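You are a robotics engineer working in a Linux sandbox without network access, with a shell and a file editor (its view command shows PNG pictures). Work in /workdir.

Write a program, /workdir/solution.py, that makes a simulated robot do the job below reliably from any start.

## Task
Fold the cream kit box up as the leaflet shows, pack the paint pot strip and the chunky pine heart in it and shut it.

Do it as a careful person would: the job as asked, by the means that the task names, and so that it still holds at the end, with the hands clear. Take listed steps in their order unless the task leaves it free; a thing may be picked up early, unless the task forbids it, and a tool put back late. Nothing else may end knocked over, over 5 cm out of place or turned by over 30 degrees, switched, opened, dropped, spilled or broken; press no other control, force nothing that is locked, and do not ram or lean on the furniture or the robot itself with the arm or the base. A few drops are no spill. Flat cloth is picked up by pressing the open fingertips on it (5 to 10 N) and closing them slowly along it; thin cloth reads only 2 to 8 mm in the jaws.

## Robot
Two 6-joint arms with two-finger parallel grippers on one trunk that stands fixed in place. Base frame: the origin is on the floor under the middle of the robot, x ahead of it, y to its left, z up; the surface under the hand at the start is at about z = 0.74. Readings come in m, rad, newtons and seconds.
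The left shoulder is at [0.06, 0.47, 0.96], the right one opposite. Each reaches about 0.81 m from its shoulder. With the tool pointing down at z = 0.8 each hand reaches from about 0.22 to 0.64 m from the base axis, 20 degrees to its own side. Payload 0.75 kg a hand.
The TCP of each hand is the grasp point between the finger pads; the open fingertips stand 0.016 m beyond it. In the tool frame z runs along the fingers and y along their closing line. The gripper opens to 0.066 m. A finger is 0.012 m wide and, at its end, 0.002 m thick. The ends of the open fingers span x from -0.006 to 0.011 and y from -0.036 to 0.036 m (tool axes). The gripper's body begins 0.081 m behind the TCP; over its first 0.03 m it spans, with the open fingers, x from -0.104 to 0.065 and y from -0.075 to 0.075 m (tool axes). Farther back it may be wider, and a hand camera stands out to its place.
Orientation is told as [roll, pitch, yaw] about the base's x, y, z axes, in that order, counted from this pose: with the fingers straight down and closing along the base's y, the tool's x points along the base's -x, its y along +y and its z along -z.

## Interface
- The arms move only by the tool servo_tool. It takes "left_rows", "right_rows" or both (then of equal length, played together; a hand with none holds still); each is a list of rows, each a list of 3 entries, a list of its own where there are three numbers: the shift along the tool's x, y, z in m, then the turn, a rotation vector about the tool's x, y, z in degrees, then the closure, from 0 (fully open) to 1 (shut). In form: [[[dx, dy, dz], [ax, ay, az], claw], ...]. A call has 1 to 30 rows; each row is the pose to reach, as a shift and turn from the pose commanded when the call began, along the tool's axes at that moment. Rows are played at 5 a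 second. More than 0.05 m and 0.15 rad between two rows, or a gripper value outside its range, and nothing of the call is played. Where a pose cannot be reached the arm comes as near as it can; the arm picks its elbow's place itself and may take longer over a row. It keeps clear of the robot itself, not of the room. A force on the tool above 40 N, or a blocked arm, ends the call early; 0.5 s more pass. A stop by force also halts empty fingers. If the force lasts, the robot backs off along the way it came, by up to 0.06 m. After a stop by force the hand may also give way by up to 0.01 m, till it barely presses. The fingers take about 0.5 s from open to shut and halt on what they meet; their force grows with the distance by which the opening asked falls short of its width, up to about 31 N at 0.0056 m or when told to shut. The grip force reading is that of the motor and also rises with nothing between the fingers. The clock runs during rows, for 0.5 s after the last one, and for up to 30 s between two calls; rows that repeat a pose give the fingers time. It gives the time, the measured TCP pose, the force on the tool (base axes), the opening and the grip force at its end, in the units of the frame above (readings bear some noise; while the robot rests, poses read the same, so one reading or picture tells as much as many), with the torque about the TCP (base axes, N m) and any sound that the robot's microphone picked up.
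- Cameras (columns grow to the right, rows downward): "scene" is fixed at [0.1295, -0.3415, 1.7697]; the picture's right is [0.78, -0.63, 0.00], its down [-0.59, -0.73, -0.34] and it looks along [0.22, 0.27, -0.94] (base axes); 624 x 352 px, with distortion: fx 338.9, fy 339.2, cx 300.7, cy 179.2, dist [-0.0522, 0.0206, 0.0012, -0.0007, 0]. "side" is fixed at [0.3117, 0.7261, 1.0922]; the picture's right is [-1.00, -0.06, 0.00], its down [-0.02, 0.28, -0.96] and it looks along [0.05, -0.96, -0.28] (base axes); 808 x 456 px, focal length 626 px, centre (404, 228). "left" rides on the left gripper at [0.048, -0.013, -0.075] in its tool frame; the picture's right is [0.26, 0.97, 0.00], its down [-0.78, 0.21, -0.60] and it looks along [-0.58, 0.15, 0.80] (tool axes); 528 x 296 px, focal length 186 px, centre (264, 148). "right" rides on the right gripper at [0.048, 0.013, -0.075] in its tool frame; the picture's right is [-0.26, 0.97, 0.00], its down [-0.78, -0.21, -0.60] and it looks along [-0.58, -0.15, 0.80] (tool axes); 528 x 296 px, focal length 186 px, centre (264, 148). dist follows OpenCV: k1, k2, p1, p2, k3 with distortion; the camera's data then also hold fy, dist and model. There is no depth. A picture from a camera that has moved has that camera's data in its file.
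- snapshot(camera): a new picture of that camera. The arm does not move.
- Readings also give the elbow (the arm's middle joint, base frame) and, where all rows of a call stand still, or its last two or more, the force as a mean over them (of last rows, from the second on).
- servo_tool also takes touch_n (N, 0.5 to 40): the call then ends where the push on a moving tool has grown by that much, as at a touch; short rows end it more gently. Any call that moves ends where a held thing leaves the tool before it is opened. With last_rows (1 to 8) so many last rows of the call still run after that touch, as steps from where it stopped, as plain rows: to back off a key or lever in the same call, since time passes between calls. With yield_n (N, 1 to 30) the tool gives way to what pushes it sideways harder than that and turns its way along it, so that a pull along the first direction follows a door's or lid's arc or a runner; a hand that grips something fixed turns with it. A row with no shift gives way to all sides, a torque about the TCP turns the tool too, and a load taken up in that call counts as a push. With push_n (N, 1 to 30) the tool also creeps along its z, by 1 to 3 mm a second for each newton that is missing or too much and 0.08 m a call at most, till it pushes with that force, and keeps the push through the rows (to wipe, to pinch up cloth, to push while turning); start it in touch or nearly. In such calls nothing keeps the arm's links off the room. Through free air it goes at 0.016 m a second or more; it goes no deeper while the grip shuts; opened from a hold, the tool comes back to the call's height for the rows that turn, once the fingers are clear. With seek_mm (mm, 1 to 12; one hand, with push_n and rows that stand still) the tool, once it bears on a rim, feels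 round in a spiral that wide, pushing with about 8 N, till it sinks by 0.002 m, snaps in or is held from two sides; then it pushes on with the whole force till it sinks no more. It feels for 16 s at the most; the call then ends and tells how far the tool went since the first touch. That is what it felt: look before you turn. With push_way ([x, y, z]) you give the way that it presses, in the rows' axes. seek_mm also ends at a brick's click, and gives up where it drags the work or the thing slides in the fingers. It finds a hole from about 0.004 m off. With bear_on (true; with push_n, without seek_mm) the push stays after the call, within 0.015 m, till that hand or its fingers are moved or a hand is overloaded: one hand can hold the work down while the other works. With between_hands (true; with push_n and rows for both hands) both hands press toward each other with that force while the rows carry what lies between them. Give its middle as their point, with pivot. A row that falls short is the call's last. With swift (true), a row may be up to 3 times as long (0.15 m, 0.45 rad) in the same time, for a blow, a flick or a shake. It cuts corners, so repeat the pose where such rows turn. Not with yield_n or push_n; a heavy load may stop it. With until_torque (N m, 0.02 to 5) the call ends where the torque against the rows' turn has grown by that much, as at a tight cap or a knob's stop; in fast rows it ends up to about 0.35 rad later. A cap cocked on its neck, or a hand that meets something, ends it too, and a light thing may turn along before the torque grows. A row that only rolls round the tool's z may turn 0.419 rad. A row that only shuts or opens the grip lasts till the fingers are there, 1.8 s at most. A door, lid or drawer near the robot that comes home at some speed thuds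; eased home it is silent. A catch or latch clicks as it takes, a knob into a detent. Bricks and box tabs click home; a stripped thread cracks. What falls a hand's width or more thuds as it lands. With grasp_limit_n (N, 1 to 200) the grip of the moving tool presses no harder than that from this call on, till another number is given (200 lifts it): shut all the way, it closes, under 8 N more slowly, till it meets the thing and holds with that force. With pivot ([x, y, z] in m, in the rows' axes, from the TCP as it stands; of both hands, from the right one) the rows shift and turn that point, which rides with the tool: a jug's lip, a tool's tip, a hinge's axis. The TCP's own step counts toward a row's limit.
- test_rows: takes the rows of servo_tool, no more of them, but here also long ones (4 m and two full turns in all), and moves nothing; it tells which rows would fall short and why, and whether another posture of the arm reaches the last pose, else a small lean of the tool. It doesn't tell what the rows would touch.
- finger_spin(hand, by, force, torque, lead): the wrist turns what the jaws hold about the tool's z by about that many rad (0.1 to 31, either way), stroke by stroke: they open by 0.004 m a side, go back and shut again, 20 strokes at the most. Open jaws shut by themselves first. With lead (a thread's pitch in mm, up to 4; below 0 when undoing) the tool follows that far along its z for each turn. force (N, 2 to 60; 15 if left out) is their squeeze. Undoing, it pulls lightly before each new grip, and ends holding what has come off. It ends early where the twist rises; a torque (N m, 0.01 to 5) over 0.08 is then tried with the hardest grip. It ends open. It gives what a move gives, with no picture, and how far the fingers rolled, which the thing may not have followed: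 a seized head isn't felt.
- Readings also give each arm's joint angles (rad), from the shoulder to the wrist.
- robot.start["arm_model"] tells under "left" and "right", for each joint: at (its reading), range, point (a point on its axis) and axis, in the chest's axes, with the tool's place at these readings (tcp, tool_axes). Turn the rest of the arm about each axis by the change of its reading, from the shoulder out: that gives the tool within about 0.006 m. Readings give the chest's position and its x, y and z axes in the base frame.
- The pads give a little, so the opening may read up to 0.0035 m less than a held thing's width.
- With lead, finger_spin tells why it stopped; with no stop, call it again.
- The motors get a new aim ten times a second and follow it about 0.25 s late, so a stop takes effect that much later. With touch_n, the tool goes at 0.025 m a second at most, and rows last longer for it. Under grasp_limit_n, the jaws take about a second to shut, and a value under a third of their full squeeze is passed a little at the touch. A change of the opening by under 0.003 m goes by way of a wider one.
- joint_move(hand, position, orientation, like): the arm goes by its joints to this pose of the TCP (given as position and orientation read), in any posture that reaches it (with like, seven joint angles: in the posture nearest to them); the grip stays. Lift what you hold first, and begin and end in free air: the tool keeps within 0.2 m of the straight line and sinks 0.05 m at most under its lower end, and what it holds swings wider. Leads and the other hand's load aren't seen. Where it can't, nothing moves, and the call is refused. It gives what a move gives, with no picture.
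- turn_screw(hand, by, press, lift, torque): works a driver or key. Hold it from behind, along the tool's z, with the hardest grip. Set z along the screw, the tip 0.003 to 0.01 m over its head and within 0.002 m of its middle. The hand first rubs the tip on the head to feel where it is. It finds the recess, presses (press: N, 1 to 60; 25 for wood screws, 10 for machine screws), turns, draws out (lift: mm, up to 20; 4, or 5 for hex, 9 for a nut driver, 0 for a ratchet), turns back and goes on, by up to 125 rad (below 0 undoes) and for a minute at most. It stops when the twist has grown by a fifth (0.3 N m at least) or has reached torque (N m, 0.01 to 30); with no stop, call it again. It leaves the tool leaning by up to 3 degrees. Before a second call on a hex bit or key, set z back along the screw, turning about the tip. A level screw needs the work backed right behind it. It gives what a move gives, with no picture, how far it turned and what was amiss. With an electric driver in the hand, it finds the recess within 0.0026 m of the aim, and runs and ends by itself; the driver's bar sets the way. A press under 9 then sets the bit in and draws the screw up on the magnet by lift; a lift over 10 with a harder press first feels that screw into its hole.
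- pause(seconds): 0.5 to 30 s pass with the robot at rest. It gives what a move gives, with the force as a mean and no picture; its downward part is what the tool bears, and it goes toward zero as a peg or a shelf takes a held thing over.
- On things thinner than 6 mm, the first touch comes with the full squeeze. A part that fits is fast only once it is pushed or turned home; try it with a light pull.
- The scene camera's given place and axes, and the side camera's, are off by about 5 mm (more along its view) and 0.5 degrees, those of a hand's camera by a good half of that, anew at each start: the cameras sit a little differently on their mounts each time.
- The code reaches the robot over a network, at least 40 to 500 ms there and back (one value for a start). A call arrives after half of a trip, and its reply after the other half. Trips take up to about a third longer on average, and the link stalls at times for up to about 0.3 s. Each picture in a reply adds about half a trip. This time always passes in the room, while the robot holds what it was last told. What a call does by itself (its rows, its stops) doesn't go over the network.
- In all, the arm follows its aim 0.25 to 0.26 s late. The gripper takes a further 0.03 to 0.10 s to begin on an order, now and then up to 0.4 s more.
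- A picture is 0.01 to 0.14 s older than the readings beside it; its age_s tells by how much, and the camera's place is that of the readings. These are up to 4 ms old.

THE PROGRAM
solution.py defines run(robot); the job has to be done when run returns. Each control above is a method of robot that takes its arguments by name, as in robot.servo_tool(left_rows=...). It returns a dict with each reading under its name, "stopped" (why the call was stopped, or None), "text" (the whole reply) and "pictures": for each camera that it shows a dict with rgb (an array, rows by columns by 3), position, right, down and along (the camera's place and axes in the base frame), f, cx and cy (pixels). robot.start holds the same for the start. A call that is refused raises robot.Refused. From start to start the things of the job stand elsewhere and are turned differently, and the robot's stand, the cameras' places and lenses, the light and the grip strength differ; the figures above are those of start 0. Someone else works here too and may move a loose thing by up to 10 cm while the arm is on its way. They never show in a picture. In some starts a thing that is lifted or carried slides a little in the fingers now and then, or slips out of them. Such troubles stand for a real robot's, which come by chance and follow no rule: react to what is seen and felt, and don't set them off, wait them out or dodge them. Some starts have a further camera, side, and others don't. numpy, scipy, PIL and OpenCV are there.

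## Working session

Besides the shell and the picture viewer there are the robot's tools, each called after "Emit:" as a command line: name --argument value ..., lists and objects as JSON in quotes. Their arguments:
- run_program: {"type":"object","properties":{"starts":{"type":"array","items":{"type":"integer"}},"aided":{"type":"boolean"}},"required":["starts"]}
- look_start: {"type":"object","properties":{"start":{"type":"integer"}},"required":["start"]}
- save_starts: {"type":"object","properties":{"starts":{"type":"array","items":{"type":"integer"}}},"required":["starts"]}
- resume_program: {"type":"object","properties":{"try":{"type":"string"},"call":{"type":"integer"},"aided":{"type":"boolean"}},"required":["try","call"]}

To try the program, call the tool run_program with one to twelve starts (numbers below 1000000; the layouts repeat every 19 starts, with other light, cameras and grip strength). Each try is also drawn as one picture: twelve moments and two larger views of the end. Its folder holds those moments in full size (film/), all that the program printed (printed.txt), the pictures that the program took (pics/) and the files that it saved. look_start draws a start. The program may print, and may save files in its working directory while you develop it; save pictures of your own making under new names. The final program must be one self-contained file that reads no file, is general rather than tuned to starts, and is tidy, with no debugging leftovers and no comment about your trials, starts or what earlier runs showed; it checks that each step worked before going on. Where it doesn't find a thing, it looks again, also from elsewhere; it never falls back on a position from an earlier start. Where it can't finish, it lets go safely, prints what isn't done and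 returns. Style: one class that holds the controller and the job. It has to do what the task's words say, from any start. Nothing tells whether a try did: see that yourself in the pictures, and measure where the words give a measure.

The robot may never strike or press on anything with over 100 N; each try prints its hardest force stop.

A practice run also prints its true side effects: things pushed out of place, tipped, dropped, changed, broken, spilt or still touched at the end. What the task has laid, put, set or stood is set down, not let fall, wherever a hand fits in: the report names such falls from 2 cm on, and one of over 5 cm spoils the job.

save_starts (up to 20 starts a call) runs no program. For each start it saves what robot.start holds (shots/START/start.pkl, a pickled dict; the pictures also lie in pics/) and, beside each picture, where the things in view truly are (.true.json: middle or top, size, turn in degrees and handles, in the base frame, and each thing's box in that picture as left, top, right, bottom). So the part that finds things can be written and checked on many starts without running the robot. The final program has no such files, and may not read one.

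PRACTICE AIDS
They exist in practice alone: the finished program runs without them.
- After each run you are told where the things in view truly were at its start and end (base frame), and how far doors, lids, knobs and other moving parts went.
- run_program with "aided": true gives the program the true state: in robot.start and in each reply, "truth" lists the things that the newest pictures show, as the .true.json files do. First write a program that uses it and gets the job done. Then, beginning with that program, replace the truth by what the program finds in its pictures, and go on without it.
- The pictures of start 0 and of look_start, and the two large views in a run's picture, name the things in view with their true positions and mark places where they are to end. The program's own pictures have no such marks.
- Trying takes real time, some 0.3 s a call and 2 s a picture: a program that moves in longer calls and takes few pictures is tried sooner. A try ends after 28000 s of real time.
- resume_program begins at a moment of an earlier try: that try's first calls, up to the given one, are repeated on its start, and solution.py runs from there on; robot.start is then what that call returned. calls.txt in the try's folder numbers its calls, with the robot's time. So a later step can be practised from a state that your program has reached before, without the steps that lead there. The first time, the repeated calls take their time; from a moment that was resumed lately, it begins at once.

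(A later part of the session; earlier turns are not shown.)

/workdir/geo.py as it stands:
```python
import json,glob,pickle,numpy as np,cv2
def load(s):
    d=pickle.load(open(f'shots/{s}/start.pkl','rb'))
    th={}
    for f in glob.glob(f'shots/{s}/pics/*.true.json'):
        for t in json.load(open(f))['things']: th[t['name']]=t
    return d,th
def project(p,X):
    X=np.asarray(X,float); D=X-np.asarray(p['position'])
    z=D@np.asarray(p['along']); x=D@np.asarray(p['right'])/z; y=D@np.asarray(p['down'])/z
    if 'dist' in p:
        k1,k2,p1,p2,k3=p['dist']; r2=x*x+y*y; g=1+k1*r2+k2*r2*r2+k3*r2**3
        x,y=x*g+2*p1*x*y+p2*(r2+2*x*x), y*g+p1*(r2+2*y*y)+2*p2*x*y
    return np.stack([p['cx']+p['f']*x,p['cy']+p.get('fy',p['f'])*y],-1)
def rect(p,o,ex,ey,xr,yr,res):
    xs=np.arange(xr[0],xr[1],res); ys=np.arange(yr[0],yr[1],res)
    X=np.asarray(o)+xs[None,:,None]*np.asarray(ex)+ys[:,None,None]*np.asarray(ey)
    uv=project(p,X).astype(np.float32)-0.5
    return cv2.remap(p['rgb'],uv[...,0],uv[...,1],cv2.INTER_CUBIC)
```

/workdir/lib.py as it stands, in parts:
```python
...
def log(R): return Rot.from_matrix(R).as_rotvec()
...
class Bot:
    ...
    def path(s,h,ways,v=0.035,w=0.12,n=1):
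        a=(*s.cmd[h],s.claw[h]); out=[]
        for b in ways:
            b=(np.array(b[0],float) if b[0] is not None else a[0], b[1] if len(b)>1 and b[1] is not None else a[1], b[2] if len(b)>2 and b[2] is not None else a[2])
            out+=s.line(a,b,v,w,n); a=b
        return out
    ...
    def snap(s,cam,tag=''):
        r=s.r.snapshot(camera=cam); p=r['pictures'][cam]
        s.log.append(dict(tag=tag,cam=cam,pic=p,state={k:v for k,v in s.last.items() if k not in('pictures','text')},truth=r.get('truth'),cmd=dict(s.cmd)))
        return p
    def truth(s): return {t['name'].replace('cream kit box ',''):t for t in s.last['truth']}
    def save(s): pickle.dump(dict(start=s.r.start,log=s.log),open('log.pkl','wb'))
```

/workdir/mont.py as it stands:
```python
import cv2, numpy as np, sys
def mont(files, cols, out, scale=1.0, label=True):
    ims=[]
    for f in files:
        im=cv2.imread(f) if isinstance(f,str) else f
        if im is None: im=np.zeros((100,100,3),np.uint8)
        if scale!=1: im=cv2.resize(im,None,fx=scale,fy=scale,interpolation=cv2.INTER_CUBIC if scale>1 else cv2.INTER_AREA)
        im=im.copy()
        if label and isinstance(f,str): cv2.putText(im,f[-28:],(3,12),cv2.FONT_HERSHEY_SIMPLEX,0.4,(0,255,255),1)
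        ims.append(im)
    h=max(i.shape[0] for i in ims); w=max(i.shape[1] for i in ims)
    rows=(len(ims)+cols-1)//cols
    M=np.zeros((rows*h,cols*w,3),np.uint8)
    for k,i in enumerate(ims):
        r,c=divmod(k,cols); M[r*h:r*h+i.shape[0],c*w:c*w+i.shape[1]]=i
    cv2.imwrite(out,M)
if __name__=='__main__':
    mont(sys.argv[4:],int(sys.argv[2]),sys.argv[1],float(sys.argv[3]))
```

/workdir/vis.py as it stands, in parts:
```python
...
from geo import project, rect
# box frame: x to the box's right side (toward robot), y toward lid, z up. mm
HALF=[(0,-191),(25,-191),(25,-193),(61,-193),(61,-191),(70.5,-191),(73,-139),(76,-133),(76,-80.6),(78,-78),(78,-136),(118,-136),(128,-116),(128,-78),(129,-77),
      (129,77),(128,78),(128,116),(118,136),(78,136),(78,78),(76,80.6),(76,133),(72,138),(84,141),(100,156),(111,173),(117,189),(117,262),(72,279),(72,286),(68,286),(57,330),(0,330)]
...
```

View /workdir/v/a.png

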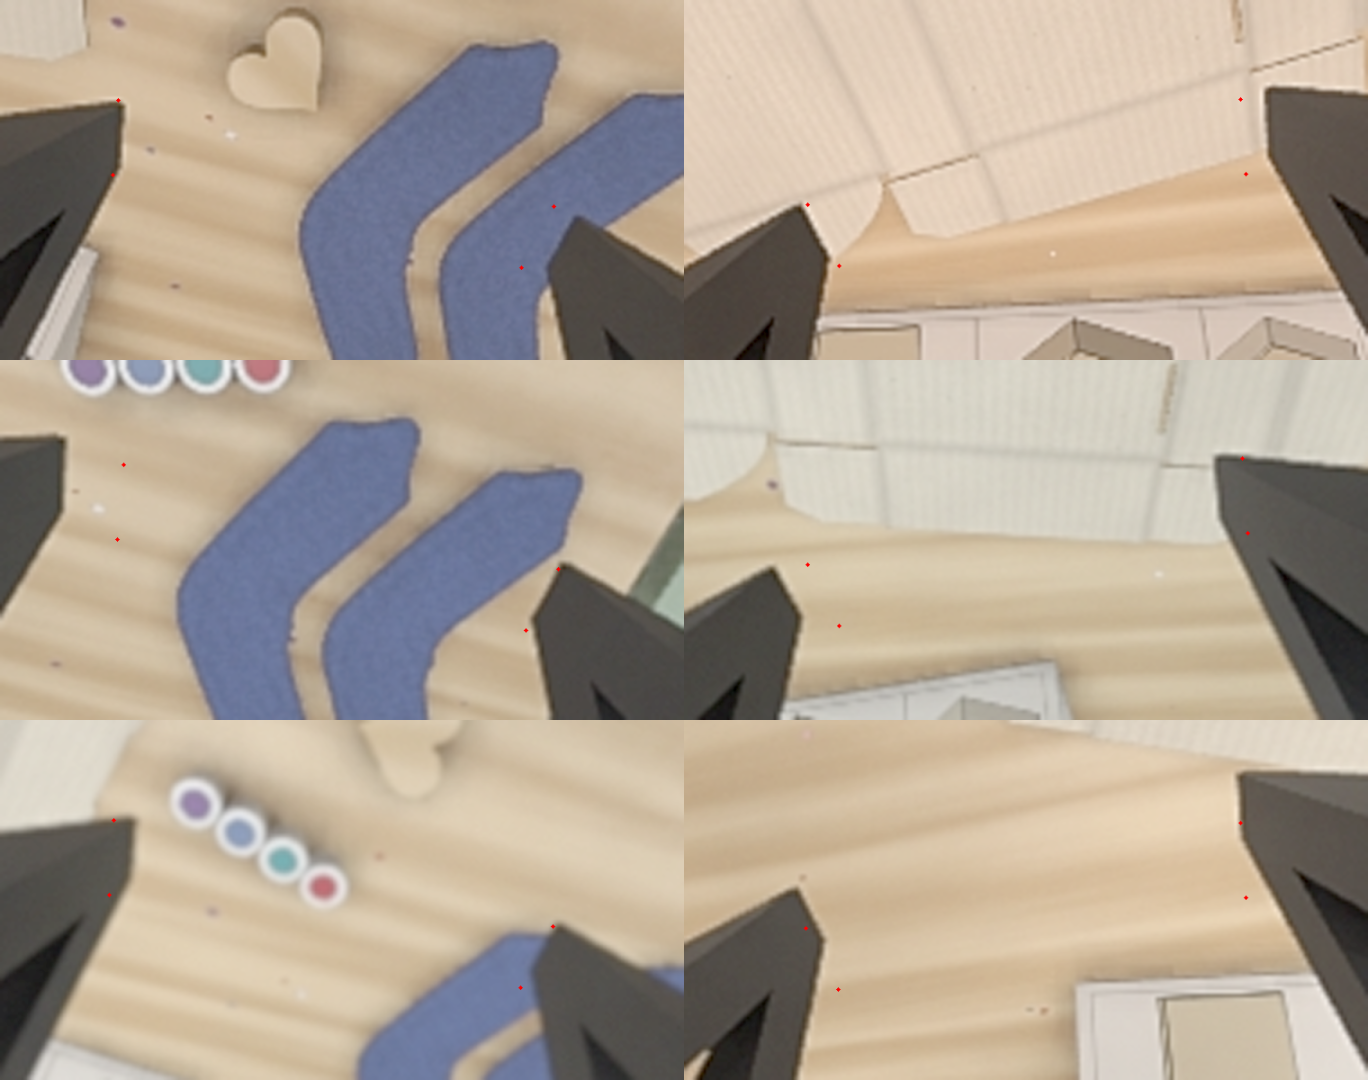

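```bash
cd /workdir
cat > core.py <<'E'
import numpy as np
from scipy.spatial.transform import Rotation

HANDS = ("left", "right")
JOINTS = [0, 1, 3, 4, 5, 6]
DOWN = np.diag([-1.0, 1.0, -1.0])
TIP = 0.016
GAP = 0.066
PLAY = np.radians([0.1, 0.82, 0.35, 0.15, 0.15, 0.2])


def unit(v):
    v = np.asarray(v, float)
    return v / np.linalg.norm(v)


def turn(w):
    """Rotation matrix of a rotation vector."""
    a = np.sqrt(w[0] ** 2 + w[1] ** 2 + w[2] ** 2)
    if a < 1e-12:
        return np.eye(3)
    k = np.array([[0, -w[2], w[1]], [w[2], 0, -w[0]], [-w[1], w[0], 0]]) / a
    return np.eye(3) + np.sin(a) * k + (1 - np.cos(a)) * k @ k


def about(axis, degrees):
    return turn(unit(axis) * np.radians(degrees))


def rotvec(R):
    return Rotation.from_matrix(R).as_rotvec()


class Core:
    def __init__(self, robot):
        self.robot = robot
        self.now = {k: v for k, v in robot.start.items() if k != "pictures"}
        self.arm = {}
        chest = np.array(robot.start["chest position"])
        for hand in HANDS:
            m = robot.start["arm_model"][hand]
            self.arm[hand] = dict(
                at=np.array(m["at"])[JOINTS], range=np.array(m["range"])[JOINTS],
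                point=np.array(m["point"])[JOINTS] + chest, axis=[unit(m["axis"][j]) for j in JOINTS],
                tcp=np.array(m["tcp"]) + chest, axes=Rotation.from_matrix(np.array(m["tool_axes"]).T).as_matrix())
        self.error = {h: np.zeros(12) for h in HANDS}
        self.aim = {h: self.arm[h]["at"].copy() for h in HANDS}
        self.lead = {h: np.zeros(6) for h in HANDS}
        self.sent = {h: self.reading(h) for h in HANDS}
        self.claw = {h: 0.0 for h in HANDS}

    def chain(self, hand, q):
        arm = self.arm[hand]
        R, t, points, axes = np.eye(3), np.zeros(3), [], []
        for point, axis, angle in zip(arm["point"], arm["axis"], q - arm["at"]):
            points.append(R @ point + t)
            axes.append(R @ axis)
            R = R @ turn(axis * angle)
            t = points[-1] - R @ point
        return R @ arm["tcp"] + t, R @ arm["axes"], np.array(points), np.array(axes)

    def inverse(self, hand, p, R, q):
        low, high = self.arm[hand]["range"].T
        for _ in range(40):
            at, facing, points, axes = self.chain(hand, q)
            miss = np.r_[p - at, 0.2 * rotvec(R @ facing.T)]
            if np.linalg.norm(miss) < 2e-5:
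                break
            J = np.hstack([np.cross(axes, at - points), 0.2 * axes]).T
            step = np.linalg.solve(J.T @ J + 2e-5 * np.eye(6), J.T @ miss)
            q = np.clip(q + step * min(1, 0.3 / np.abs(step).max()), low + 0.02, high - 0.02)
        return q, np.linalg.norm(miss)

    def reading(self, hand):
        return (np.array(self.now[hand + "_position"]),
                Rotation.from_euler("xyz", self.now[hand + "_orientation"]).as_matrix() @ DOWN)

    def joints(self, hand):
        return self.inverse(hand, *self.reading(hand), np.array(self.now[hand + "_joint angles"])[JOINTS])[0]

    def tip(self, hand, q=None):
        p, R = self.chain(hand, (self.joints(hand) if q is None else q) + self.error[hand][:6])[:2]
        return p + TIP * R[:, 2], R

    def solve(self, hand, p, R, q=None):
        offset = self.error[hand][:6]
        q, miss = self.inverse(hand, p - TIP * R[:, 2], R, (self.aim[hand] if q is None else q) + offset)
        return q - offset, miss

    def route(self, hand, ways, step=0.03, swing=0.12):
        """Joint rows along straight legs through (place, axes, closure); None keeps what is."""
        q, claw = self.aim[hand], self.claw[hand]
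        p, R = self.tip(hand, q)
        rows = []
        for way in ways:
            p1, R1, claw1 = [a if a is not None else b for a, b in zip((*way, None, None), (p, R, claw))]
            w = rotvec(R.T @ R1)
            n = int(max(np.linalg.norm(p1 - p) / step, np.linalg.norm(w) / swing, abs(claw1 - claw) / 0.34) + 0.999) or 1
            for t in np.arange(1, n + 1) / n:
                q, miss = self.solve(hand, p + (p1 - p) * t, R @ turn(w * t), q)
                if miss > 0.002:
                    self.note("short", hand, np.round(p + (p1 - p) * t, 3), round(miss, 4), np.round(np.degrees(q)))
                rows.append((q, claw + (claw1 - claw) * t))
            p, R, claw = np.array(p1), R1, claw1
        return rows

    def play(self, routes, **options):
        count = max(len(rows) for rows in routes.values())
        for first in range(0, count, 30):
            call = {}
            for hand, rows in routes.items():
                p0, R0 = self.sent[hand]
                call[hand + "_rows"] = []
                for q, claw in (rows + rows[-1:] * count)[first:min(first + 30, count)]:
                    self.lead[hand] = np.clip(self.lead[hand] + 4 * (q - self.aim[hand]), -PLAY, PLAY)
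                    self.aim[hand], self.claw[hand] = q, claw
                    p, R = self.sent[hand] = self.chain(hand, q + self.lead[hand])[:2]
                    call[hand + "_rows"].append([(R0.T @ (p - p0)).tolist(), np.degrees(rotvec(R0.T @ R)).tolist(), float(np.clip(claw, 0, 1))])
            self.call("servo_tool", **call, **options)
            if self.now["stopped"]:
                self.note("stopped", self.now["stopped"])
                for hand in routes:
                    self.sent[hand], self.aim[hand], self.lead[hand] = self.reading(hand), self.joints(hand), np.zeros(6)
                return False
        return True

    def call(self, name, **arguments):
        reply = getattr(self.robot, name)(**arguments)
        self.now.update(reply)
        return reply

    def move(self, hand, *ways, step=0.03, swing=0.12, **options):
        return self.play({hand: self.route(hand, ways, step, swing)}, **options)

    def jump(self, hand, q):
        p, R = self.chain(hand, q)[:2]
        self.call("joint_move", hand=hand, position=p.tolist(), orientation=Rotation.from_matrix(R @ DOWN).as_euler("xyz").tolist(),
                  like=np.insert(q, 2, 0).tolist())
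        self.sent[hand], self.aim[hand], self.lead[hand] = (p, R), q, np.zeros(6)

    def note(self, *a):
        pass
E
cat > dev.py <<'E'
import pickle, numpy as np, os, glob
from core import *
X,Y,Z=np.eye(3)
def mm(v): return np.round(np.array(v)*1000,1)
SHORT={'right side':'Rs','left side':'Ls','right front ear':'Rf','left front ear':'Lf','right back ear':'Rb','left back ear':'Lb','front wall':'fw','wall top':'wt','inner wall':'iw','back wall':'bw','lid':'lid','right lid wing':'Rw','left lid wing':'Lw','lid flap':'flap'}
PIV={'right side':(76.2,0),'left side':(-76.2,0),'front wall':(0,-80.6),'back wall':(0,80.6)}
class Dev:
    calls=0
    def note(s,*a):
        with open('log.txt','a') as f: print(f"[{s.calls} {s.now.get('t')}]",*a,file=f)
    def call(s,name,**k):
        s.calls+=1; r=super().call(name,**k)
        for key in r:
            if 'sound' in key or 'heard' in key: s.note('SOUND',key,r[key])
        return r
    def things(s): return {t['name'].replace('cream kit box ',''):t for t in s.now.get('truth',[])}
    def angles(s):
        t=s.things(); b=t.get('cream kit box',{})
        return ' '.join(f"{v}={t[k]['now']:.0f}" for k,v in SHORT.items() if k in t and abs(t[k]['now'])>0.6)+f" box={b.get('centre')} {b.get('yaw')} tilt={b.get('tilt')}"
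    def truebox(s):
        b=s.things()['cream kit box']; return np.r_[b['centre'][:2],0.74],about(Z,b['yaw'])
    def shot(s,*cams):
        for c in cams: s.call('snapshot',camera=c)
    def stat(s,tag,hand,B=None):
        p,R=s.tip(hand); a,Ra=s.tip(hand,s.aim[hand]); o,Bm=B or s.truebox()
        s.note(tag,hand,'tip',mm(Bm.T@(p-o)),'lag',mm(Bm.T@(p-a)),'F',np.round(Bm.T@s.now[hand+'_wrist_force']),'op',s.now[hand+'_opening'],s.angles())
    def keep(s,name):
        d={k:v for k,v in s.__dict__.items() if k!='robot'}; d['now']={k:v for k,v in s.now.items() if k!='pictures'}
        pickle.dump(d,open(f'state_{name}.pkl','wb')); s.note('KEEP',name)
    def restore(s,robot,path):
        s.__dict__.update(pickle.load(open(path,'rb'))); s.robot=robot; s.now.update({k:v for k,v in robot.start.items() if k!='pictures'})
def hold(z,y):
    z=unit(z); y=unit(y-np.dot(y,z)*z); return np.stack([np.cross(y,z),y,z],1)
E
cat > solution.py <<'E'
import sys; sys.path.insert(0,'/workdir')
from dev import *
class J(Dev,Core): pass
def run(robot):
    j=J(robot)
    j.error['right'][:6]=np.radians([0.5,0.4,-0.3,-0.1,-1.6,-4.7]); j.error['left'][:6]=np.radians([0.6,0.1,-0.2,1.8,-2.6,-0.2])
    o,B=j.truebox(); W=lambda *p:o+B@np.array(p)/1000
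    for h in HANDS: j.jump(h,j.aim[h]); j.stat('jump',h)
    j.shot('scene')
    # left holds
    RL=about(B[:,0],35)@about(Z,8)@DOWN
    j.move('left',(W(0,-45,100),RL,1),(W(0,-45,10),)); j.stat('above','left')
    j.move('left',(W(0,-45,-5),),step=0.005); j.stat('hold','left')
    # right: open, inner face of near finger on right side's edge
    for tilt in (0,):
        R=about(B[:,0],-20)@about(B[:,1],tilt)@hold(-Z,B[:,0])
        f=0.035*R[:,1]
        j.move('right',(W(140,40,100)-f,R,0.0),(W(140,40,10)-f,)); j.stat('above','right')
        j.shot('right','side')
    j.keep('a')
E
```

```text
(no output)
```

```bash
cd /workdir; cat > solution.py <<'E'
import sys; sys.path.insert(0,'/workdir')
from dev import *
class J(Dev,Core): pass
def run(robot):
    j=J(robot)
    j.error['right'][:6]=np.radians([0.5,0.4,-0.3,-0.1,-1.6,-4.7]); j.error['left'][:6]=np.radians([0.6,0.1,-0.2,1.8,-2.6,-0.2])
    o,B=j.truebox(); W=lambda *p:o+B@np.array(p)/1000
    for h in HANDS: j.jump(h,j.aim[h]); j.stat('jump',h)
    j.shot('scene')
    RL=about(B[:,0],35)@about(Z,8)@DOWN
    j.move('left',(W(0,-50,100),RL,1),(W(0,-50,10),)); j.stat('above','left')
    j.move('left',(W(0,-50,-5),),step=0.005); j.stat('hold','left')
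    R=about(B[:,1],8)@hold(-Z,-B[:,0]); f=0.034*R[:,1]
    j.move('right',(W(140,50,120)+f,R,0.0),(W(140,50,10)+f,)); j.stat('above','right')
    j.move('right',(W(137,50,-2)+f,),step=0.004); j.stat('down','right')
    j.shot('right','scene'); j.keep('a')
    j.move('right',(W(124,50,0)+f,),step=0.003); j.stat('push','right')
    arc=lambda a,r=49:(W(76+r*np.cos(np.radians(a)),50,1+r*np.sin(np.radians(a)))+f,)
    for a in (10,20,30):
        j.move('right',arc(a-5),arc(a),step=0.003); j.stat(a,'right')
    j.shot('right','scene')
    j.move('right',arc(30,62)); j.stat('free','right')
    j.move('right',arc(5,62),arc(5,48),arc(30,45),arc(45,42),arc(60,42),step=0.006); j.stat(60,'right')
    j.move('right',arc(60,62)); j.stat('free','right')
    j.move('right',arc(15,62),arc(15,45),arc(45,42),arc(60,42),arc(75,42),arc(90,42),step=0.008); j.stat(90,'right')
    j.shot('right','scene')
    j.move('right',arc(90,65)); j.stat('free','right')
    j.call('pause',seconds=10); j.stat('later','right')
    j.move('right',arc(60,65),arc(30,65),arc(30,42),arc(60,42),arc(75,42),arc(90,42),arc(105,42),arc(120,42),step=0.01); j.stat(120,'right')
    j.move('right',arc(100,70)); j.stat('free','right')
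    j.call('pause',seconds=10); j.stat('later','right')
    j.call('pause',seconds=30); j.stat('later','right')
    j.shot('right','scene')
E
```

```text
(no output)
```

Emit:
run_program --starts '[10]' --aided true

```text
start 10: the program ran to its end; ended at 94 s after 29 calls; force stops 1, the hardest at 40 N; side effects: kit box is still touched; picture: runs/004_start10/film.png
truly, at the start (base frame, m): cream kit box middle [0.382, -0.011, 0.741], turned -172.0 degrees; paint pot strip middle [0.355, 0.302, 0.752], turned -99.0 degrees; cream kit box inside top [0.382, -0.012, 0.742], turned -172.0 degrees; chunky pine heart middle [0.459, 0.251, 0.75], turned 147.0 degrees; cream kit box right side middle [0.28, -0.025, 0.741], turned to -0.0 degrees (shut 90.0, open 0.0); cream kit box back wall middle [0.396, -0.117, 0.741], turned to -0.0 degrees (shut 90.0, open 0.0); cream kit box right back ear middle [0.295, -0.13, 0.741], turned to 0.0 degrees (shut 90.0, open 0.0); cream kit box front wall middle [0.367, 0.095, 0.741], turned to -0.0 degrees (shut 90.0, open 0.0); cream kit box inner wall middle [0.359, 0.152, 0.741], turned to -0.0 degrees (shut 90.0, open 0.0); cream kit box right front ear middle [0.266, 0.081, 0.741], turned to -0.0 degrees (shut 90.0, open 0.0); cream kit box left side middle [0.484, 0.003, 0.741], turned to -0.0 degrees (shut 90.0, open 0.0); cream kit box wall top middle [0.363, 0.124, 0.741], turned to -0.0 degrees (shut 90.0, open 0.0); cream kit box left back ear middle [0.498, -0.102, 0.741], turned to 0.0 degrees (shut 90.0, open 0.0); cream kit box left front ear middle [0.469, 0.109, 0.741], turned to -0.0 degrees (shut 90.0, open 0.0); cream kit box lid middle [0.41, -0.218, 0.741], turned to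 0.0 degrees (shut 90.0, open 0.0); blue sock middle [0.549, 0.345, 0.744], its own corners (two of the hem, then the upper outer ends) [[0.408, 0.382, 0.745], [0.541, 0.279, 0.745], [0.701, 0.352, 0.746], [0.674, 0.402, 0.747]], the middle of its top edge [0.521, 0.35, 0.741], 100% lying open
truly, at the end (base frame, m): cream kit box middle [0.389, -0.021, 0.741], turned -172.0 degrees; paint pot strip middle [0.355, 0.302, 0.752], turned -99.0 degrees; cream kit box inside top [0.389, -0.022, 0.742], turned -172.0 degrees; chunky pine heart middle [0.459, 0.251, 0.75], turned 147.0 degrees; cream kit box front wall middle [0.374, 0.085, 0.741], turned to 0.0 degrees (shut 90.0, open 0.0); cream kit box wall top middle [0.37, 0.114, 0.741], turned to -0.0 degrees (shut 90.0, open 0.0); cream kit box inner wall middle [0.366, 0.143, 0.741], turned to -0.0 degrees (shut 90.0, open 0.0); cream kit box right front ear middle [0.273, 0.071, 0.741], turned to 0.0 degrees (shut 90.0, open 0.0); cream kit box left front ear middle [0.475, 0.099, 0.741], turned to 0.1 degrees (shut 90.0, open 0.0); cream kit box right side middle [0.287, -0.035, 0.741], turned to 0.1 degrees (shut 90.0, open 0.0); cream kit box back wall middle [0.403, -0.127, 0.741], turned to 0.0 degrees (shut 90.0, open 0.0); cream kit box right back ear middle [0.302, -0.14, 0.741], turned to 0.2 degrees (shut 90.0, open 0.0); cream kit box left side middle [0.49, -0.007, 0.741], turned to 0.2 degrees (shut 90.0, open 0.0); cream kit box left back ear middle [0.504, -0.112, 0.741], turned to -0.0 degrees (shut 90.0, open 0.0); cream kit box lid middle [0.417, -0.228, 0.741], turned to -0.0 degrees (shut 90.0, open 0.0); cream kit box right lid wing middle [0.326, -0.244, 0.741], turned to 0.0 degrees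 (shut 90.0, open 0.0)
truly, parts that move: cream kit box right side turns from 90 (shut) to 0 (open) degrees: -0 at the start, -0 to 0.1 on the way, 0.1 at the end; cream kit box back wall turns from 90 (shut) to 0 (open) degrees: -0 at the start, -0 to -0 on the way, 0 at the end; cream kit box right back ear turns from 90 (shut) to 0 (open) degrees: 0 at the start, 0 to 0.2 on the way, 0.2 at the end; cream kit box front wall turns from 90 (shut) to 0 (open) degrees: -0 at the start, -0 to -0 on the way, 0 at the end; cream kit box inner wall turns from 90 (shut) to 0 (open) degrees: -0 at the start, -0 to -0 on the way, -0 at the end; cream kit box right front ear turns from 90 (shut) to 0 (open) degrees: -0 at the start, -0 to -0 on the way, 0 at the end; cream kit box left side turns from 90 (shut) to 0 (open) degrees: -0 at the start, -0 to 0.2 on the way, 0.2 at the end; cream kit box wall top turns from 90 (shut) to 0 (open) degrees: -0 at the start, -0 to -0 on the way, -0 at the end
```

```bash
cd /workdir; cat > last.sh <<'E'
#!/bin/bash
ls -d /workdir/runs/*/ | sort | tail -${1:-1}
E
chmod +x last.sh; d=$(./last.sh); cat $d/log.txt; python3 mont.py v/a.png 4 0.8 $(ls $d/pics/*_right.png | tail -4) $(ls $d/pics/*_scene.png | tail -4)
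```

```text
[1 0.9] jump left tip [ -39.3 -270.5  279.7] lag [-0.2 -0.1 -1.4] F [-1.  0.  1.] op 0.0657  box=[0.382, -0.011, 0.741] -172.0 tilt=0
[2 1.9] jump right tip [ 33.4  13.2 271.3] lag [ 0.4 -0.1 -3.7] F [-1. -0.  2.] op 0.0658  box=[0.382, -0.011, 0.741] -172.0 tilt=0
[4 5.9] above left tip [  4.9 -56.1   1.9] lag [ 3.3 -2.8 -8.1] F [ 2. -4.  7.] op 0.0  box=[0.384, -0.014, 0.741] -172.0 tilt=0
[5 7.5] hold left tip [  4.7 -56.1   1.6] lag [0.  3.6 6.6] F [  6. -11.  23.] op 0.0  box=[0.388, -0.02, 0.741] -172.0 tilt=0
[6 11.6] above right tip [115.5  45.9   4.6] lag [  4.5   5.6 -10.2] F [ 0. -0.  6.] op 0.0658  box=[0.388, -0.02, 0.741] -172.0 tilt=0
[7 13.2] down right tip [115.3  44.5   4.5] lag [7.3 4.2 1.7] F [12. 14. 28.] op 0.0658  box=[0.388, -0.02, 0.741] -172.0 tilt=0
[9 13.2] KEEP a
[10 15.9] stopped stopped in row 5 (right hand): the force on the tool passed its limit at 40 N (the readings are from after the stop); the commanded pose is now the measured one
[10 15.9] push right tip [114.8  41.9   4.4] lag [0. 0. 0.] F [1. 0. 8.] op 0.0658  box=[0.388, -0.021, 0.741] -172.0 tilt=0
[11 18.5] 10 right tip [96.6 40.5 12.4] lag [ 1.4  1.2 -1.8] F [ 0. -0. -2.] op 0.0658  box=[0.388, -0.021, 0.741] -172.0 tilt=0
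[12 20.1] 20 right tip [94.6 40.4 19.1] lag [ 1.7  1.1 -3.4] F [-1. -0. -2.] op 0.0658  box=[0.388, -0.021, 0.741] -172.0 tilt=0
[13 21.7] 30 right tip [90.5 41.  26.3] lag [ 1.2  1.8 -3.9] F [-0. -1. -3.] op 0.0658  box=[0.388, -0.021, 0.741] -172.0 tilt=0
[16 23.5] free right tip [100.9  41.   34. ] lag [-0.7  1.9 -2.7] F [-2. -4. -2.] op 0.0658  box=[0.389, -0.021, 0.741] -172.0 tilt=0
[17 27.5] 60 right tip [70.4 40.8 39.8] lag [ 1.5  1.7 -2.4] F [ 1.  1. -2.] op 0.0658  box=[0.389, -0.021, 0.741] -172.0 tilt=0
[18 28.5] free right tip [79.3 39.8 55.7] lag [ 0.4  0.7 -3.7] F [-3. -4. -3.] op 0.0658  box=[0.389, -0.021, 0.741] -172.0 tilt=0
[19 32.9] 90 right tip [49.7 41.1 43.8] lag [ 1.8  2.  -3.9] F [3. 3. 2.] op 0.0658  box=[0.389, -0.021, 0.741] -172.0 tilt=0
[22 34.6] free right tip [49.4 41.2 67. ] lag [ 1.5  2.1 -3.8] F [ 1. -1. -3.] op 0.0658  box=[0.389, -0.021, 0.741] -172.0 tilt=0
[23 45.4] later right tip [48.1 40.  70.7] lag [ 0.2  0.9 -0. ] F [-1. -2. -2.] op 0.0658  box=[0.389, -0.021, 0.741] -172.0 tilt=0
[24 50.6] 120 right tip [29.3 41.9 37.6] lag [ 2.5  2.8 -4.5] F [4. 3. 1.] op 0.0658  box=[0.389, -0.021, 0.741] -172.0 tilt=0
[25 51.8] free right tip [37.3 41.3 70.7] lag [ 1.6  2.2 -4. ] F [-3. -3. -3.] op 0.0658  box=[0.389, -0.021, 0.741] -172.0 tilt=0
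[26 62.6] later right tip [38.1 41.4 72.6] lag [ 2.4  2.3 -2.1] F [-4. -3. -1.] op 0.0658  box=[0.389, -0.021, 0.741] -172.0 tilt=0
[27 93.3] later right tip [38.3 40.8 76.5] lag [2.6 1.7 1.8] F [-0. -1. -1.] op 0.0658  box=[0.389, -0.021, 0.741] -172.0 tilt=0
```

View /workdir/v/a.png

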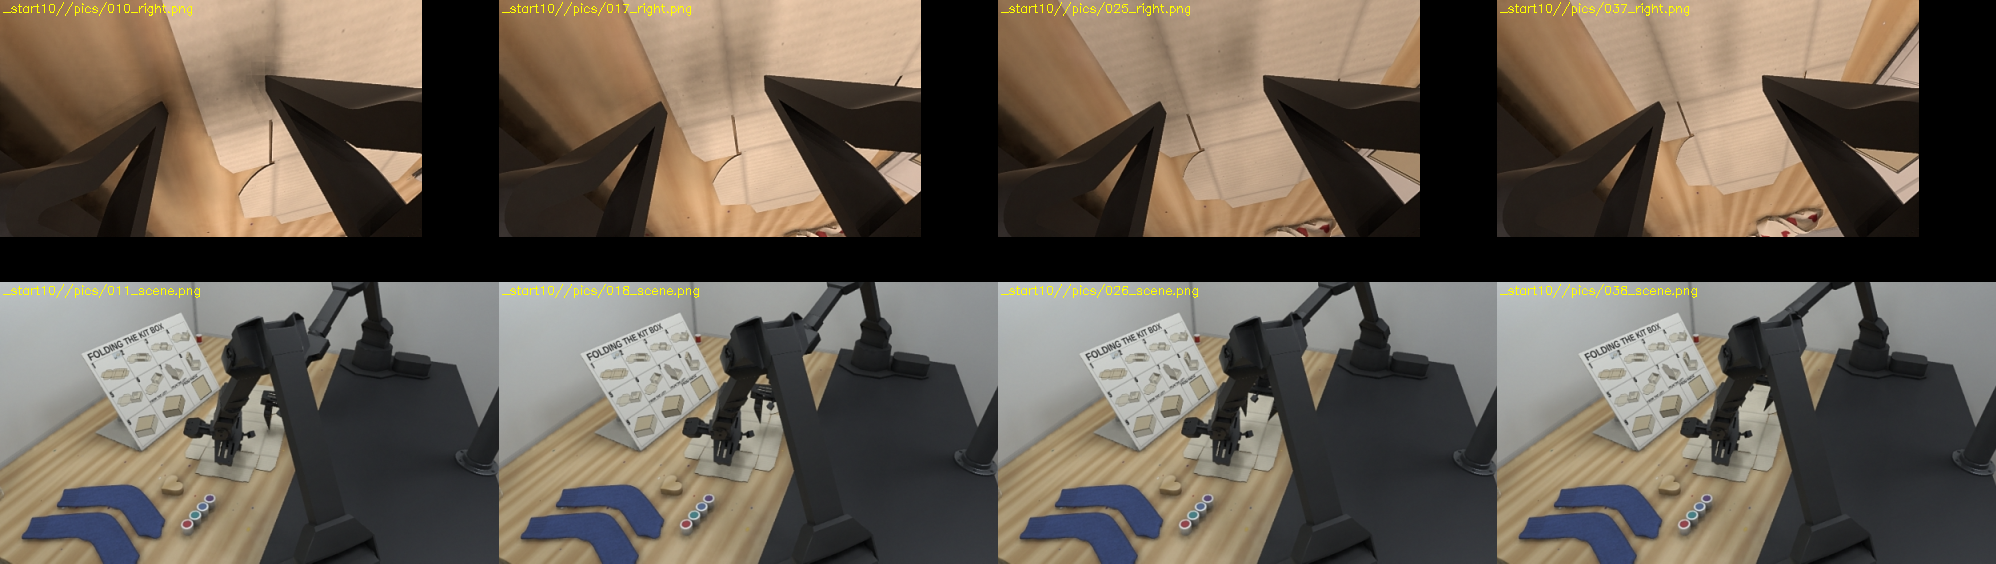

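```bash
cd /workdir; cat > solution.py <<'E'
import sys; sys.path.insert(0,'/workdir')
from dev import *
import core
class J(Dev,Core): pass
def run(robot):
    j=J(robot); core.PLAY[:]=0
    for h in HANDS: j.jump(h,j.aim[h])
    P={'left':np.array([0.36,0.15,0.9]),'right':np.array([0.36,-0.15,0.9])}
    def rep(tag):
        j.note(tag,*[f"| {np.round(np.degrees(j.joints(h)-j.aim[h]),2)} {mm(j.tip(h)[0]-j.tip(h,j.aim[h])[0])}" for h in HANDS])
    def go(d,step,tag=None):
        j.play({h:j.route(h,[(P[h]+np.array(d)/1000*[1,1 if h=='right' else -1,1],DOWN,1)],step) for h in HANDS}); rep(tag or f'{d} {step}')
    go((0,0,0),0.03)
    for step in(0.03,0.005):
      for d in((0,0,-100),(0,0,0)):
        go(d,step)
        for t in(0.5,3,10): j.call('pause',seconds=t); rep(f'  wait {t}')
    go((0,0,-70),0.03)
    for z in(-73,-76,-79,-82,-85,-82,-79,-76,-73,-70,-67,-64): go((0,0,z),0.003)
    for x in(30,0,-30,0): go((x,0,-64),0.005)
    for x in(30,0,-30,0): go((0,x,-64),0.005)
E
```

```text
(no output)
```

Emit:
run_program --starts '[10]'

```text
start 10: the program ran to its end; ended at 110 s after 40 calls; force stops 0; side effects: none; picture: runs/005_start10/film.png
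truly, at the start (base frame, m): cream kit box middle [0.382, -0.011, 0.741], turned -172.0 degrees; paint pot strip middle [0.355, 0.302, 0.752], turned -99.0 degrees; cream kit box inside top [0.382, -0.012, 0.742], turned -172.0 degrees; chunky pine heart middle [0.459, 0.251, 0.75], turned 147.0 degrees; cream kit box right side middle [0.28, -0.025, 0.741], turned to -0.0 degrees (shut 90.0, open 0.0); cream kit box back wall middle [0.396, -0.117, 0.741], turned to -0.0 degrees (shut 90.0, open 0.0); cream kit box right back ear middle [0.295, -0.13, 0.741], turned to 0.0 degrees (shut 90.0, open 0.0); cream kit box front wall middle [0.367, 0.095, 0.741], turned to -0.0 degrees (shut 90.0, open 0.0); cream kit box inner wall middle [0.359, 0.152, 0.741], turned to -0.0 degrees (shut 90.0, open 0.0); cream kit box right front ear middle [0.266, 0.081, 0.741], turned to -0.0 degrees (shut 90.0, open 0.0); cream kit box left side middle [0.484, 0.003, 0.741], turned to -0.0 degrees (shut 90.0, open 0.0); cream kit box wall top middle [0.363, 0.124, 0.741], turned to -0.0 degrees (shut 90.0, open 0.0); cream kit box left back ear middle [0.498, -0.102, 0.741], turned to 0.0 degrees (shut 90.0, open 0.0); cream kit box left front ear middle [0.469, 0.109, 0.741], turned to -0.0 degrees (shut 90.0, open 0.0); cream kit box lid middle [0.41, -0.218, 0.741], turned to 0.0 degrees (shut 90.0, open 0.0); blue sock middle [0.549, 0.345, 0.744], its own corners (two of the hem, then the upper outer ends) [[0.408, 0.382, 0.745], [0.541, 0.279, 0.745], [0.701, 0.352, 0.746], [0.674, 0.402, 0.747]], the middle of its top edge [0.521, 0.35, 0.741], 100% lying open
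truly, at the end (base frame, m): cream kit box middle [0.382, -0.011, 0.741], turned -172.0 degrees; paint pot strip middle [0.355, 0.302, 0.752], turned -99.0 degrees; cream kit box inside top [0.382, -0.012, 0.742], turned -172.0 degrees; chunky pine heart middle [0.459, 0.251, 0.75], turned 147.0 degrees; cream kit box inner wall middle [0.359, 0.152, 0.741], turned to -0.0 degrees (shut 90.0, open 0.0); cream kit box wall top middle [0.363, 0.124, 0.741], turned to -0.0 degrees (shut 90.0, open 0.0); cream kit box back wall middle [0.396, -0.117, 0.741], turned to -0.0 degrees (shut 90.0, open 0.0); cream kit box front wall middle [0.367, 0.095, 0.741], turned to -0.0 degrees (shut 90.0, open 0.0); cream kit box right back ear middle [0.295, -0.13, 0.741], turned to 0.0 degrees (shut 90.0, open 0.0); cream kit box lid middle [0.41, -0.218, 0.741], turned to 0.0 degrees (shut 90.0, open 0.0); cream kit box right lid wing middle [0.319, -0.235, 0.741], turned to 0.0 degrees (shut 90.0, open 0.0); cream kit box right front ear middle [0.266, 0.081, 0.741], turned to -0.0 degrees (shut 90.0, open 0.0); cream kit box left front ear middle [0.469, 0.109, 0.741], turned to -0.0 degrees (shut 90.0, open 0.0); cream kit box right side middle [0.28, -0.025, 0.741], turned to -0.0 degrees (shut 90.0, open 0.0); cream kit box left back ear middle [0.498, -0.102, 0.741], turned to 0.0 degrees (shut 90.0, open 0.0); cream kit box left lid wing middle [0.503, -0.209, 0.741], turned to 0.0 degrees (shut 90.0, open 0.0)
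truly, parts that move: cream kit box right side turns from 90 (shut) to 0 (open) degrees: -0 at the start, -0 to -0 on the way, -0 at the end; cream kit box back wall turns from 90 (shut) to 0 (open) degrees: -0 at the start, -0 to -0 on the way, -0 at the end; cream kit box right back ear turns from 90 (shut) to 0 (open) degrees: 0 at the start, 0 to 0 on the way, 0 at the end; cream kit box front wall turns from 90 (shut) to 0 (open) degrees: -0 at the start, -0 to -0 on the way, -0 at the end; cream kit box inner wall turns from 90 (shut) to 0 (open) degrees: -0 at the start, -0 to -0 on the way, -0 at the end; cream kit box right front ear turns from 90 (shut) to 0 (open) degrees: -0 at the start, -0 to -0 on the way, -0 at the end; cream kit box left side turns from 90 (shut) to 0 (open) degrees: -0 at the start, -0 to -0 on the way, -0 at the end; cream kit box wall top turns from 90 (shut) to 0 (open) degrees: -0 at the start, -0 to -0 on the way, -0 at the end
```

```bash
cd /workdir; d=$(./last.sh); cat $d/log.txt | sed 's/  */ /g'
```

```text
[3 3.9] (0, 0, 0) 0.03 | [-0.05 0.25 0.74 -0.09 0.43 -0.14] [-3.7 4.9 -5.5] | [-0.04 2.13 -0.35 0.03 0.29 -0.07] [ -0.9 -1.3 -14.6]
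[4 5.5] (0, 0, -100) 0.03 | [-0.11 0.05 -0.02 -0.18 0.54 -0.01] [-0.4 2.4 -0.3] | [ 0.06 0.26 -0.04 0.02 0.19 -0.06] [-1.2 -0.5 -1.8]
[5 6.8] wait 0.5 | [-0.08 0.14 -0.02 -0.18 0.45 0.02] [-0.5 2.2 -1. ] | [ 0.07 0.39 -0.07 0.07 0.2 -0.09] [-1.5 -0.5 -2.7]
[6 10.5] wait 3 | [-0.05 0.15 0.12 -0.18 0.31 0.06] [-1. 2.3 -1.6] | [ 0.06 0.41 0.01 0.02 0.14 -0.07] [-1.6 -0.9 -3.2]
[7 21.3] wait 10 | [-0.04 0.29 0.21 -0.02 0.27 -0.03] [-1.9 2.7 -3.1] | [ 0.06 0.57 0.14 0.08 0.06 -0.1 ] [-2.5 -1.5 -4.9]
[8 22.9] (0, 0, 0) 0.03 | [ 0.03 2.08 0.24 -0.05 0.07 0.02] [ -2.8 3. -17. ] | [-0.01 1.82 0.93 0.03 -0.44 -0.16] [ -4. -4.3 -18.3]
[9 24.2] wait 0.5 | [ 0.02 2.05 0.13 -0.04 0.22 0.13] [ -2.7 2.9 -16.2] | [-0.03 1.69 0.92 0.03 -0.3 -0.18] [ -4.1 -4.6 -17.3]
[10 27.9] wait 3 | [ 0.01 1.97 -0. -0.01 0.22 0.05] [ -2.2 2.2 -15. ] | [ 0.05 1.6 0.81 -0.01 -0.22 -0.08] [ -4.1 -3.9 -16.1]
[11 38.7] wait 10 | [ 0.07 1.71 -0.19 -0.07 0.31 0.08] [ -1.6 1.3 -12.1] | [ 0.02 1.45 0.52 0.06 -0.11 -0.13] [ -3.2 -2.9 -13.6]
[12 43.5] (0, 0, -100) 0.005 | [-0. 0.34 -0.17 -0.08 0.31 0.16] [-0.5 0.9 -1.9] | [ 0.09 0.18 0.14 0.01 0.08 -0.14] [-1.8 -0.8 -2. ]
[13 44.8] wait 0.5 | [-0.01 0.35 -0.09 -0.08 0.23 0.15] [-0.6 1.1 -2.3] | [ 0.05 0.24 0.14 0.12 0.11 -0.25] [-1.9 -1. -2.4]
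[14 48.6] wait 3 | [-0. 0.43 -0.05 -0.07 0.27 0.15] [-1.1 1.5 -3.1] | [ 0.06 0.3 0.22 0.13 0.13 -0.13] [-2.5 -1.5 -3.2]
[15 59.4] wait 10 | [-0. 0.52 0.16 -0.07 0.14 0.15] [-1.9 2.4 -4.6] | [ 0.02 0.45 0.31 0.13 0.05 -0.17] [-2.9 -2.2 -4.7]
[16 64.2] (0, 0, 0) 0.005 | [ 0.02 1.9 0.74 0. -0.21 0.11] [ -4.1 4.1 -18. ] | [-0.04 1.82 0.9 0.04 -0.33 -0.08] [ -4.1 -4.6 -18.2]
[17 65.5] wait 0.5 | [ 0.03 1.87 0.68 -0.04 -0.16 0.14] [ -3.8 4. -17.5] | [-0.01 1.8 0.84 -0.01 -0.28 -0.03] [ -3.9 -4.4 -17.7]
[18 69.3] wait 3 | [-0.01 1.71 0.63 -0.01 -0.14 0.09] [ -3.4 3.7 -16. ] | [-0. 1.65 0.76 0.07 -0.3 -0.16] [ -3.7 -3.6 -16.2]
[19 80.0] wait 10 | [ 0.02 1.51 0.42 -0.02 0.02 0.13] [ -3. 3. -13.5] | [-0.03 1.46 0.51 0.01 -0.15 -0.16] [ -2.7 -3.1 -13.6]
[20 81.4] (0, 0, -70) 0.03 | [-0. 0.22 -0.14 -0.08 0.4 0.15] [-0.6 1. -1.1] | [ 0.01 0.17 0.11 0.11 0.2 -0.16] [-1.6 -1.1 -1.8]
[21 82.4] (0, 0, -73) 0.003 | [ 0.01 0.35 -0.23 -0.08 0.36 0.17] [-0.4 0.6 -1.7] | [ 0.03 0.28 0.11 0.06 -0.02 -0.12] [-1.2 -0.7 -2.6]
[22 83.4] (0, 0, -76) 0.003 | [-0.02 0.27 -0.02 -0.08 0.23 0.13] [-0.7 1.3 -2. ] | [ 0.02 0.23 0.11 0.11 0.15 -0.16] [-1.6 -1. -2.2]
[23 84.4] (0, 0, -79) 0.003 | [ 0.01 0.23 -0.12 -0.08 0.38 0.16] [-0.7 1. -1.2] | [ 0.01 0.05 0.29 0.11 0.07 -0.11] [-1.9 -1.4 -1.6]
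[24 85.4] (0, 0, -82) 0.003 | [-0.01 0.18 0.1 -0.08 0.21 0.15] [-1.1 1.6 -1.8] | [ 0.01 0.25 0.13 0.11 0.1 -0.17] [-1.6 -1.1 -2.5]
[25 86.4] (0, 0, -85) 0.003 | [-0.01 0.24 0.02 -0.08 0.23 0.15] [-0.9 1.4 -1.9] | [ 0.01 0.18 0.1 0.11 0.04 -0.17] [-1.2 -0.6 -1.8]
[26 87.3] (0, 0, -82) 0.003 | [-0. 0.56 0.19 -0.07 -0.1 0.09] [-1.4 1.8 -5.1] | [-0. 0.57 0.14 0.12 -0.23 -0.18] [-1.3 -0.9 -5. ]
[27 88.4] (0, 0, -79) 0.003 | [-0.02 0.94 0.26 -0.05 -0.15 0.12] [-2.2 2.8 -8.3] | [ 0.04 0.88 0.33 0.04 -0.23 -0.1 ] [-2.7 -2.3 -8.1]
[28 89.3] (0, 0, -76) 0.003 | [-0. 1.18 0.52 -0.09 -0.27 0.15] [ -3.4 4.1 -11.2] | [-0. 1.25 0.41 0.15 -0.28 -0.2 ] [ -3.6 -3.1 -11.3]
[29 90.3] (0, 0, -73) 0.003 | [-0.02 1.53 0.6 0.03 -0.22 0.06] [ -4.7 5.1 -14.2] | [ 0. 1.46 0.67 0.06 -0.35 -0.16] [ -4.7 -4.7 -14. ]
[30 91.3] (0, 0, -70) 0.003 | [-0.02 1.66 0.79 -0.01 -0.26 0.08] [ -5.5 6.1 -16. ] | [-0. 1.79 0.65 0.08 -0.17 -0.18] [ -5.6 -5.6 -16.4]
[31 92.3] (0, 0, -67) 0.003 | [-0. 1.84 0.66 0. 0.01 0.08] [ -6. 6.4 -16.8] | [ 0.04 1.92 0.6 0.09 -0.09 -0.15] [ -6. -5.6 -17.2]
[32 93.4] (0, 0, -64) 0.003 | [ 0.04 1.78 0.84 -0.09 -0.19 0.18] [ -6.1 6.5 -17.2] | [-0.02 1.85 0.71 0.08 -0.12 -0.2 ] [ -5.9 -6.1 -17.1]
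[33 95.6] (30, 0, -64) 0.005 | [ 0.1 0.33 0.76 0.03 -0.08 0.25] [-4.4 3. -6.1] | [ 0.15 -0.01 1.31 0.03 -0.53 0.01] [-5.4 -3.4 -5.9]
[34 97.5] (0, 0, -64) 0.005 | [-0.32 1.79 0.02 0.01 0.1 -0.23] [ -1.4 5. -13.7] | [-0.25 1.99 -0.19 0.1 0.19 -0.55] [ -1.6 -4. -14.3]
[35 99.5] (-30, 0, -64) 0.005 | [-0.13 1.85 -0.26 -0.01 0.29 -0.03] [ -1.5 3.3 -12.3] | [-0.2 1.89 -0.13 0.13 0.14 -0.51] [ -1.8 -3.7 -13.2]
[36 101.5] (0, 0, -64) 0.005 | [ 0.28 0.16 1.07 -0.05 -0.34 0.42] [-5.6 3.1 -6. ] | [ 0.22 0.04 0.99 0.03 -0.22 0.08] [-5.2 -3. -4.7]
[37 103.5] (0, 30, -64) 0.005 | [-0.2 0.3 0.68 -0.1 0. -0.04] [-1.8 5. -5.5] | [-0.21 0.16 1.05 0.07 -0.4 -0.36] [-2.5 -5.1 -6.1]
[38 105.5] (0, 0, -64) 0.005 | [0.14 1.65 0.16 0.04 0.09 0.27] [ -4.4 3. -13.3] | [ 0.06 1.72 0.23 0.07 0.08 -0.11] [ -4.4 -3.7 -14.1]
[39 107.5] (0, -30, -64) 0.005 | [ 0.2 1.53 -0.02 -0.03 0.35 0.31] [ -4.3 2.3 -11. ] | [ 0.13 1.73 0.09 0.06 0.13 -0.03] [ -4.4 -2.7 -12.9]
[40 109.5] (0, 0, -64) 0.005 | [-0.15 0.29 0.92 -0.06 -0.32 -0.01] [-2.8 4.9 -6.3] | [-0.08 0.13 0.96 -0.02 -0.25 -0.3 ] [-3.4 -4.6 -5.3]
```

```bash
cd /workdir; python3 - <<'E'
s=open('core.py').read()
s=s.replace("PLAY = np.radians([0.1, 0.82, 0.35, 0.15, 0.15, 0.2])","PLAY = np.radians([0.14, 0.8, 0.48, 0.1, 0.22, 0.2])\nSAG = np.radians(0.128)")
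s=s.replace("self.chain(hand, q + self.lead[hand])[:2]","self.chain(hand, q + self.lead[hand] - self.sag(hand, q))[:2]")
s=s.replace("    def reading(self, hand):",'''    def sag(self, hand, q):
        """How far the arm's own weight bends each joint."""
        p, R, points, axes = self.chain(hand, q)
        loads = [(1, 0.8, 0.3 * points[1] + 0.7 * points[2]), (2, 0.35, (points[2] + points[3]) / 2),
                 (3, 0.4, (points[3] + points[4]) / 2), (5, 0.67, p - 0.118 * R[:, 2])]
        return SAG * np.array([sum(np.cross(at - points[i], [0, 0, -9.81 * kg]) @ axes[i] for link, kg, at in loads if link >= i)
                               for i in range(6)])

    def reading(self, hand):''')
s=s.replace("p, R = self.chain(hand, q)[:2]\n        self.call(\"joint_move\"","p, R = self.chain(hand, q - self.sag(hand, q))[:2]\n        self.call(\"joint_move\"")
open('core.py','w').write(s)
E
cat > solution.py <<'E'
import sys; sys.path.insert(0,'/workdir')
from dev import *
class J(Dev,Core): pass
def run(robot):
    j=J(robot)
    j.error['right'][:6]=np.radians([0.5,0.4,-0.3,-0.1,-1.6,-4.7]); j.error['left'][:6]=np.radians([0.6,0.1,-0.2,1.8,-2.6,-0.2])
    o,B=j.truebox(); W=lambda *p:o+B@np.array(p)/1000
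    for h in HANDS: j.jump(h,j.aim[h])
    j.shot('scene')
    RL=about(B[:,0],35)@about(Z,8)@DOWN
    j.move('left',(W(0,-50,100),RL,1),(W(0,-50,10),)); j.stat('above','left')
    j.move('left',(W(0,-50,-4),),step=0.005); j.stat('hold','left')
    o,B=j.truebox()
    R=about(B[:,1],8)@hold(-Z,-B[:,0]); f=0.035*R[:,1]
    j.move('right',(W(137,50,120)+f,R,0.0),(W(137,50,10)+f,)); j.stat('above','right')
    j.move('right',(W(135,50,-1)+f,),step=0.004); j.stat('down','right')
    j.shot('right'); j.keep('a')
    j.move('right',(W(124,50,0)+f,),step=0.003); j.stat('push','right')
    arc=lambda a,r=49:(W(76+r*np.cos(np.radians(a)),50,1+r*np.sin(np.radians(a)))+f,)
    for a in (10,20,30):
        j.move('right',arc(a-5),arc(a),step=0.003); j.stat(a,'right')
    j.shot('right','scene')
    j.move('right',arc(30,62)); j.stat('free','right')
    j.move('right',arc(5,62),arc(5,48),arc(30,45),arc(45,42),arc(60,42),step=0.006); j.stat(60,'right')
    j.move('right',arc(60,62)); j.stat('free','right')
    j.move('right',arc(15,62),arc(15,45),arc(45,42),arc(60,42),arc(75,42),arc(90,42),step=0.008); j.stat(90,'right')
    j.shot('right','scene')
    j.move('right',arc(90,65)); j.stat('free','right')
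    j.call('pause',seconds=10); j.stat('later','right')
    j.move('right',arc(60,65),arc(30,65),arc(30,42),arc(60,42),arc(75,42),arc(90,42),arc(105,42),arc(120,42),step=0.01); j.stat(120,'right')
    j.move('right',arc(100,70)); j.stat('free','right')
    j.call('pause',seconds=10); j.stat('later','right')
    j.call('pause',seconds=30); j.stat('later','right')
    j.shot('right','scene')
E
```

```text
(no output)
```

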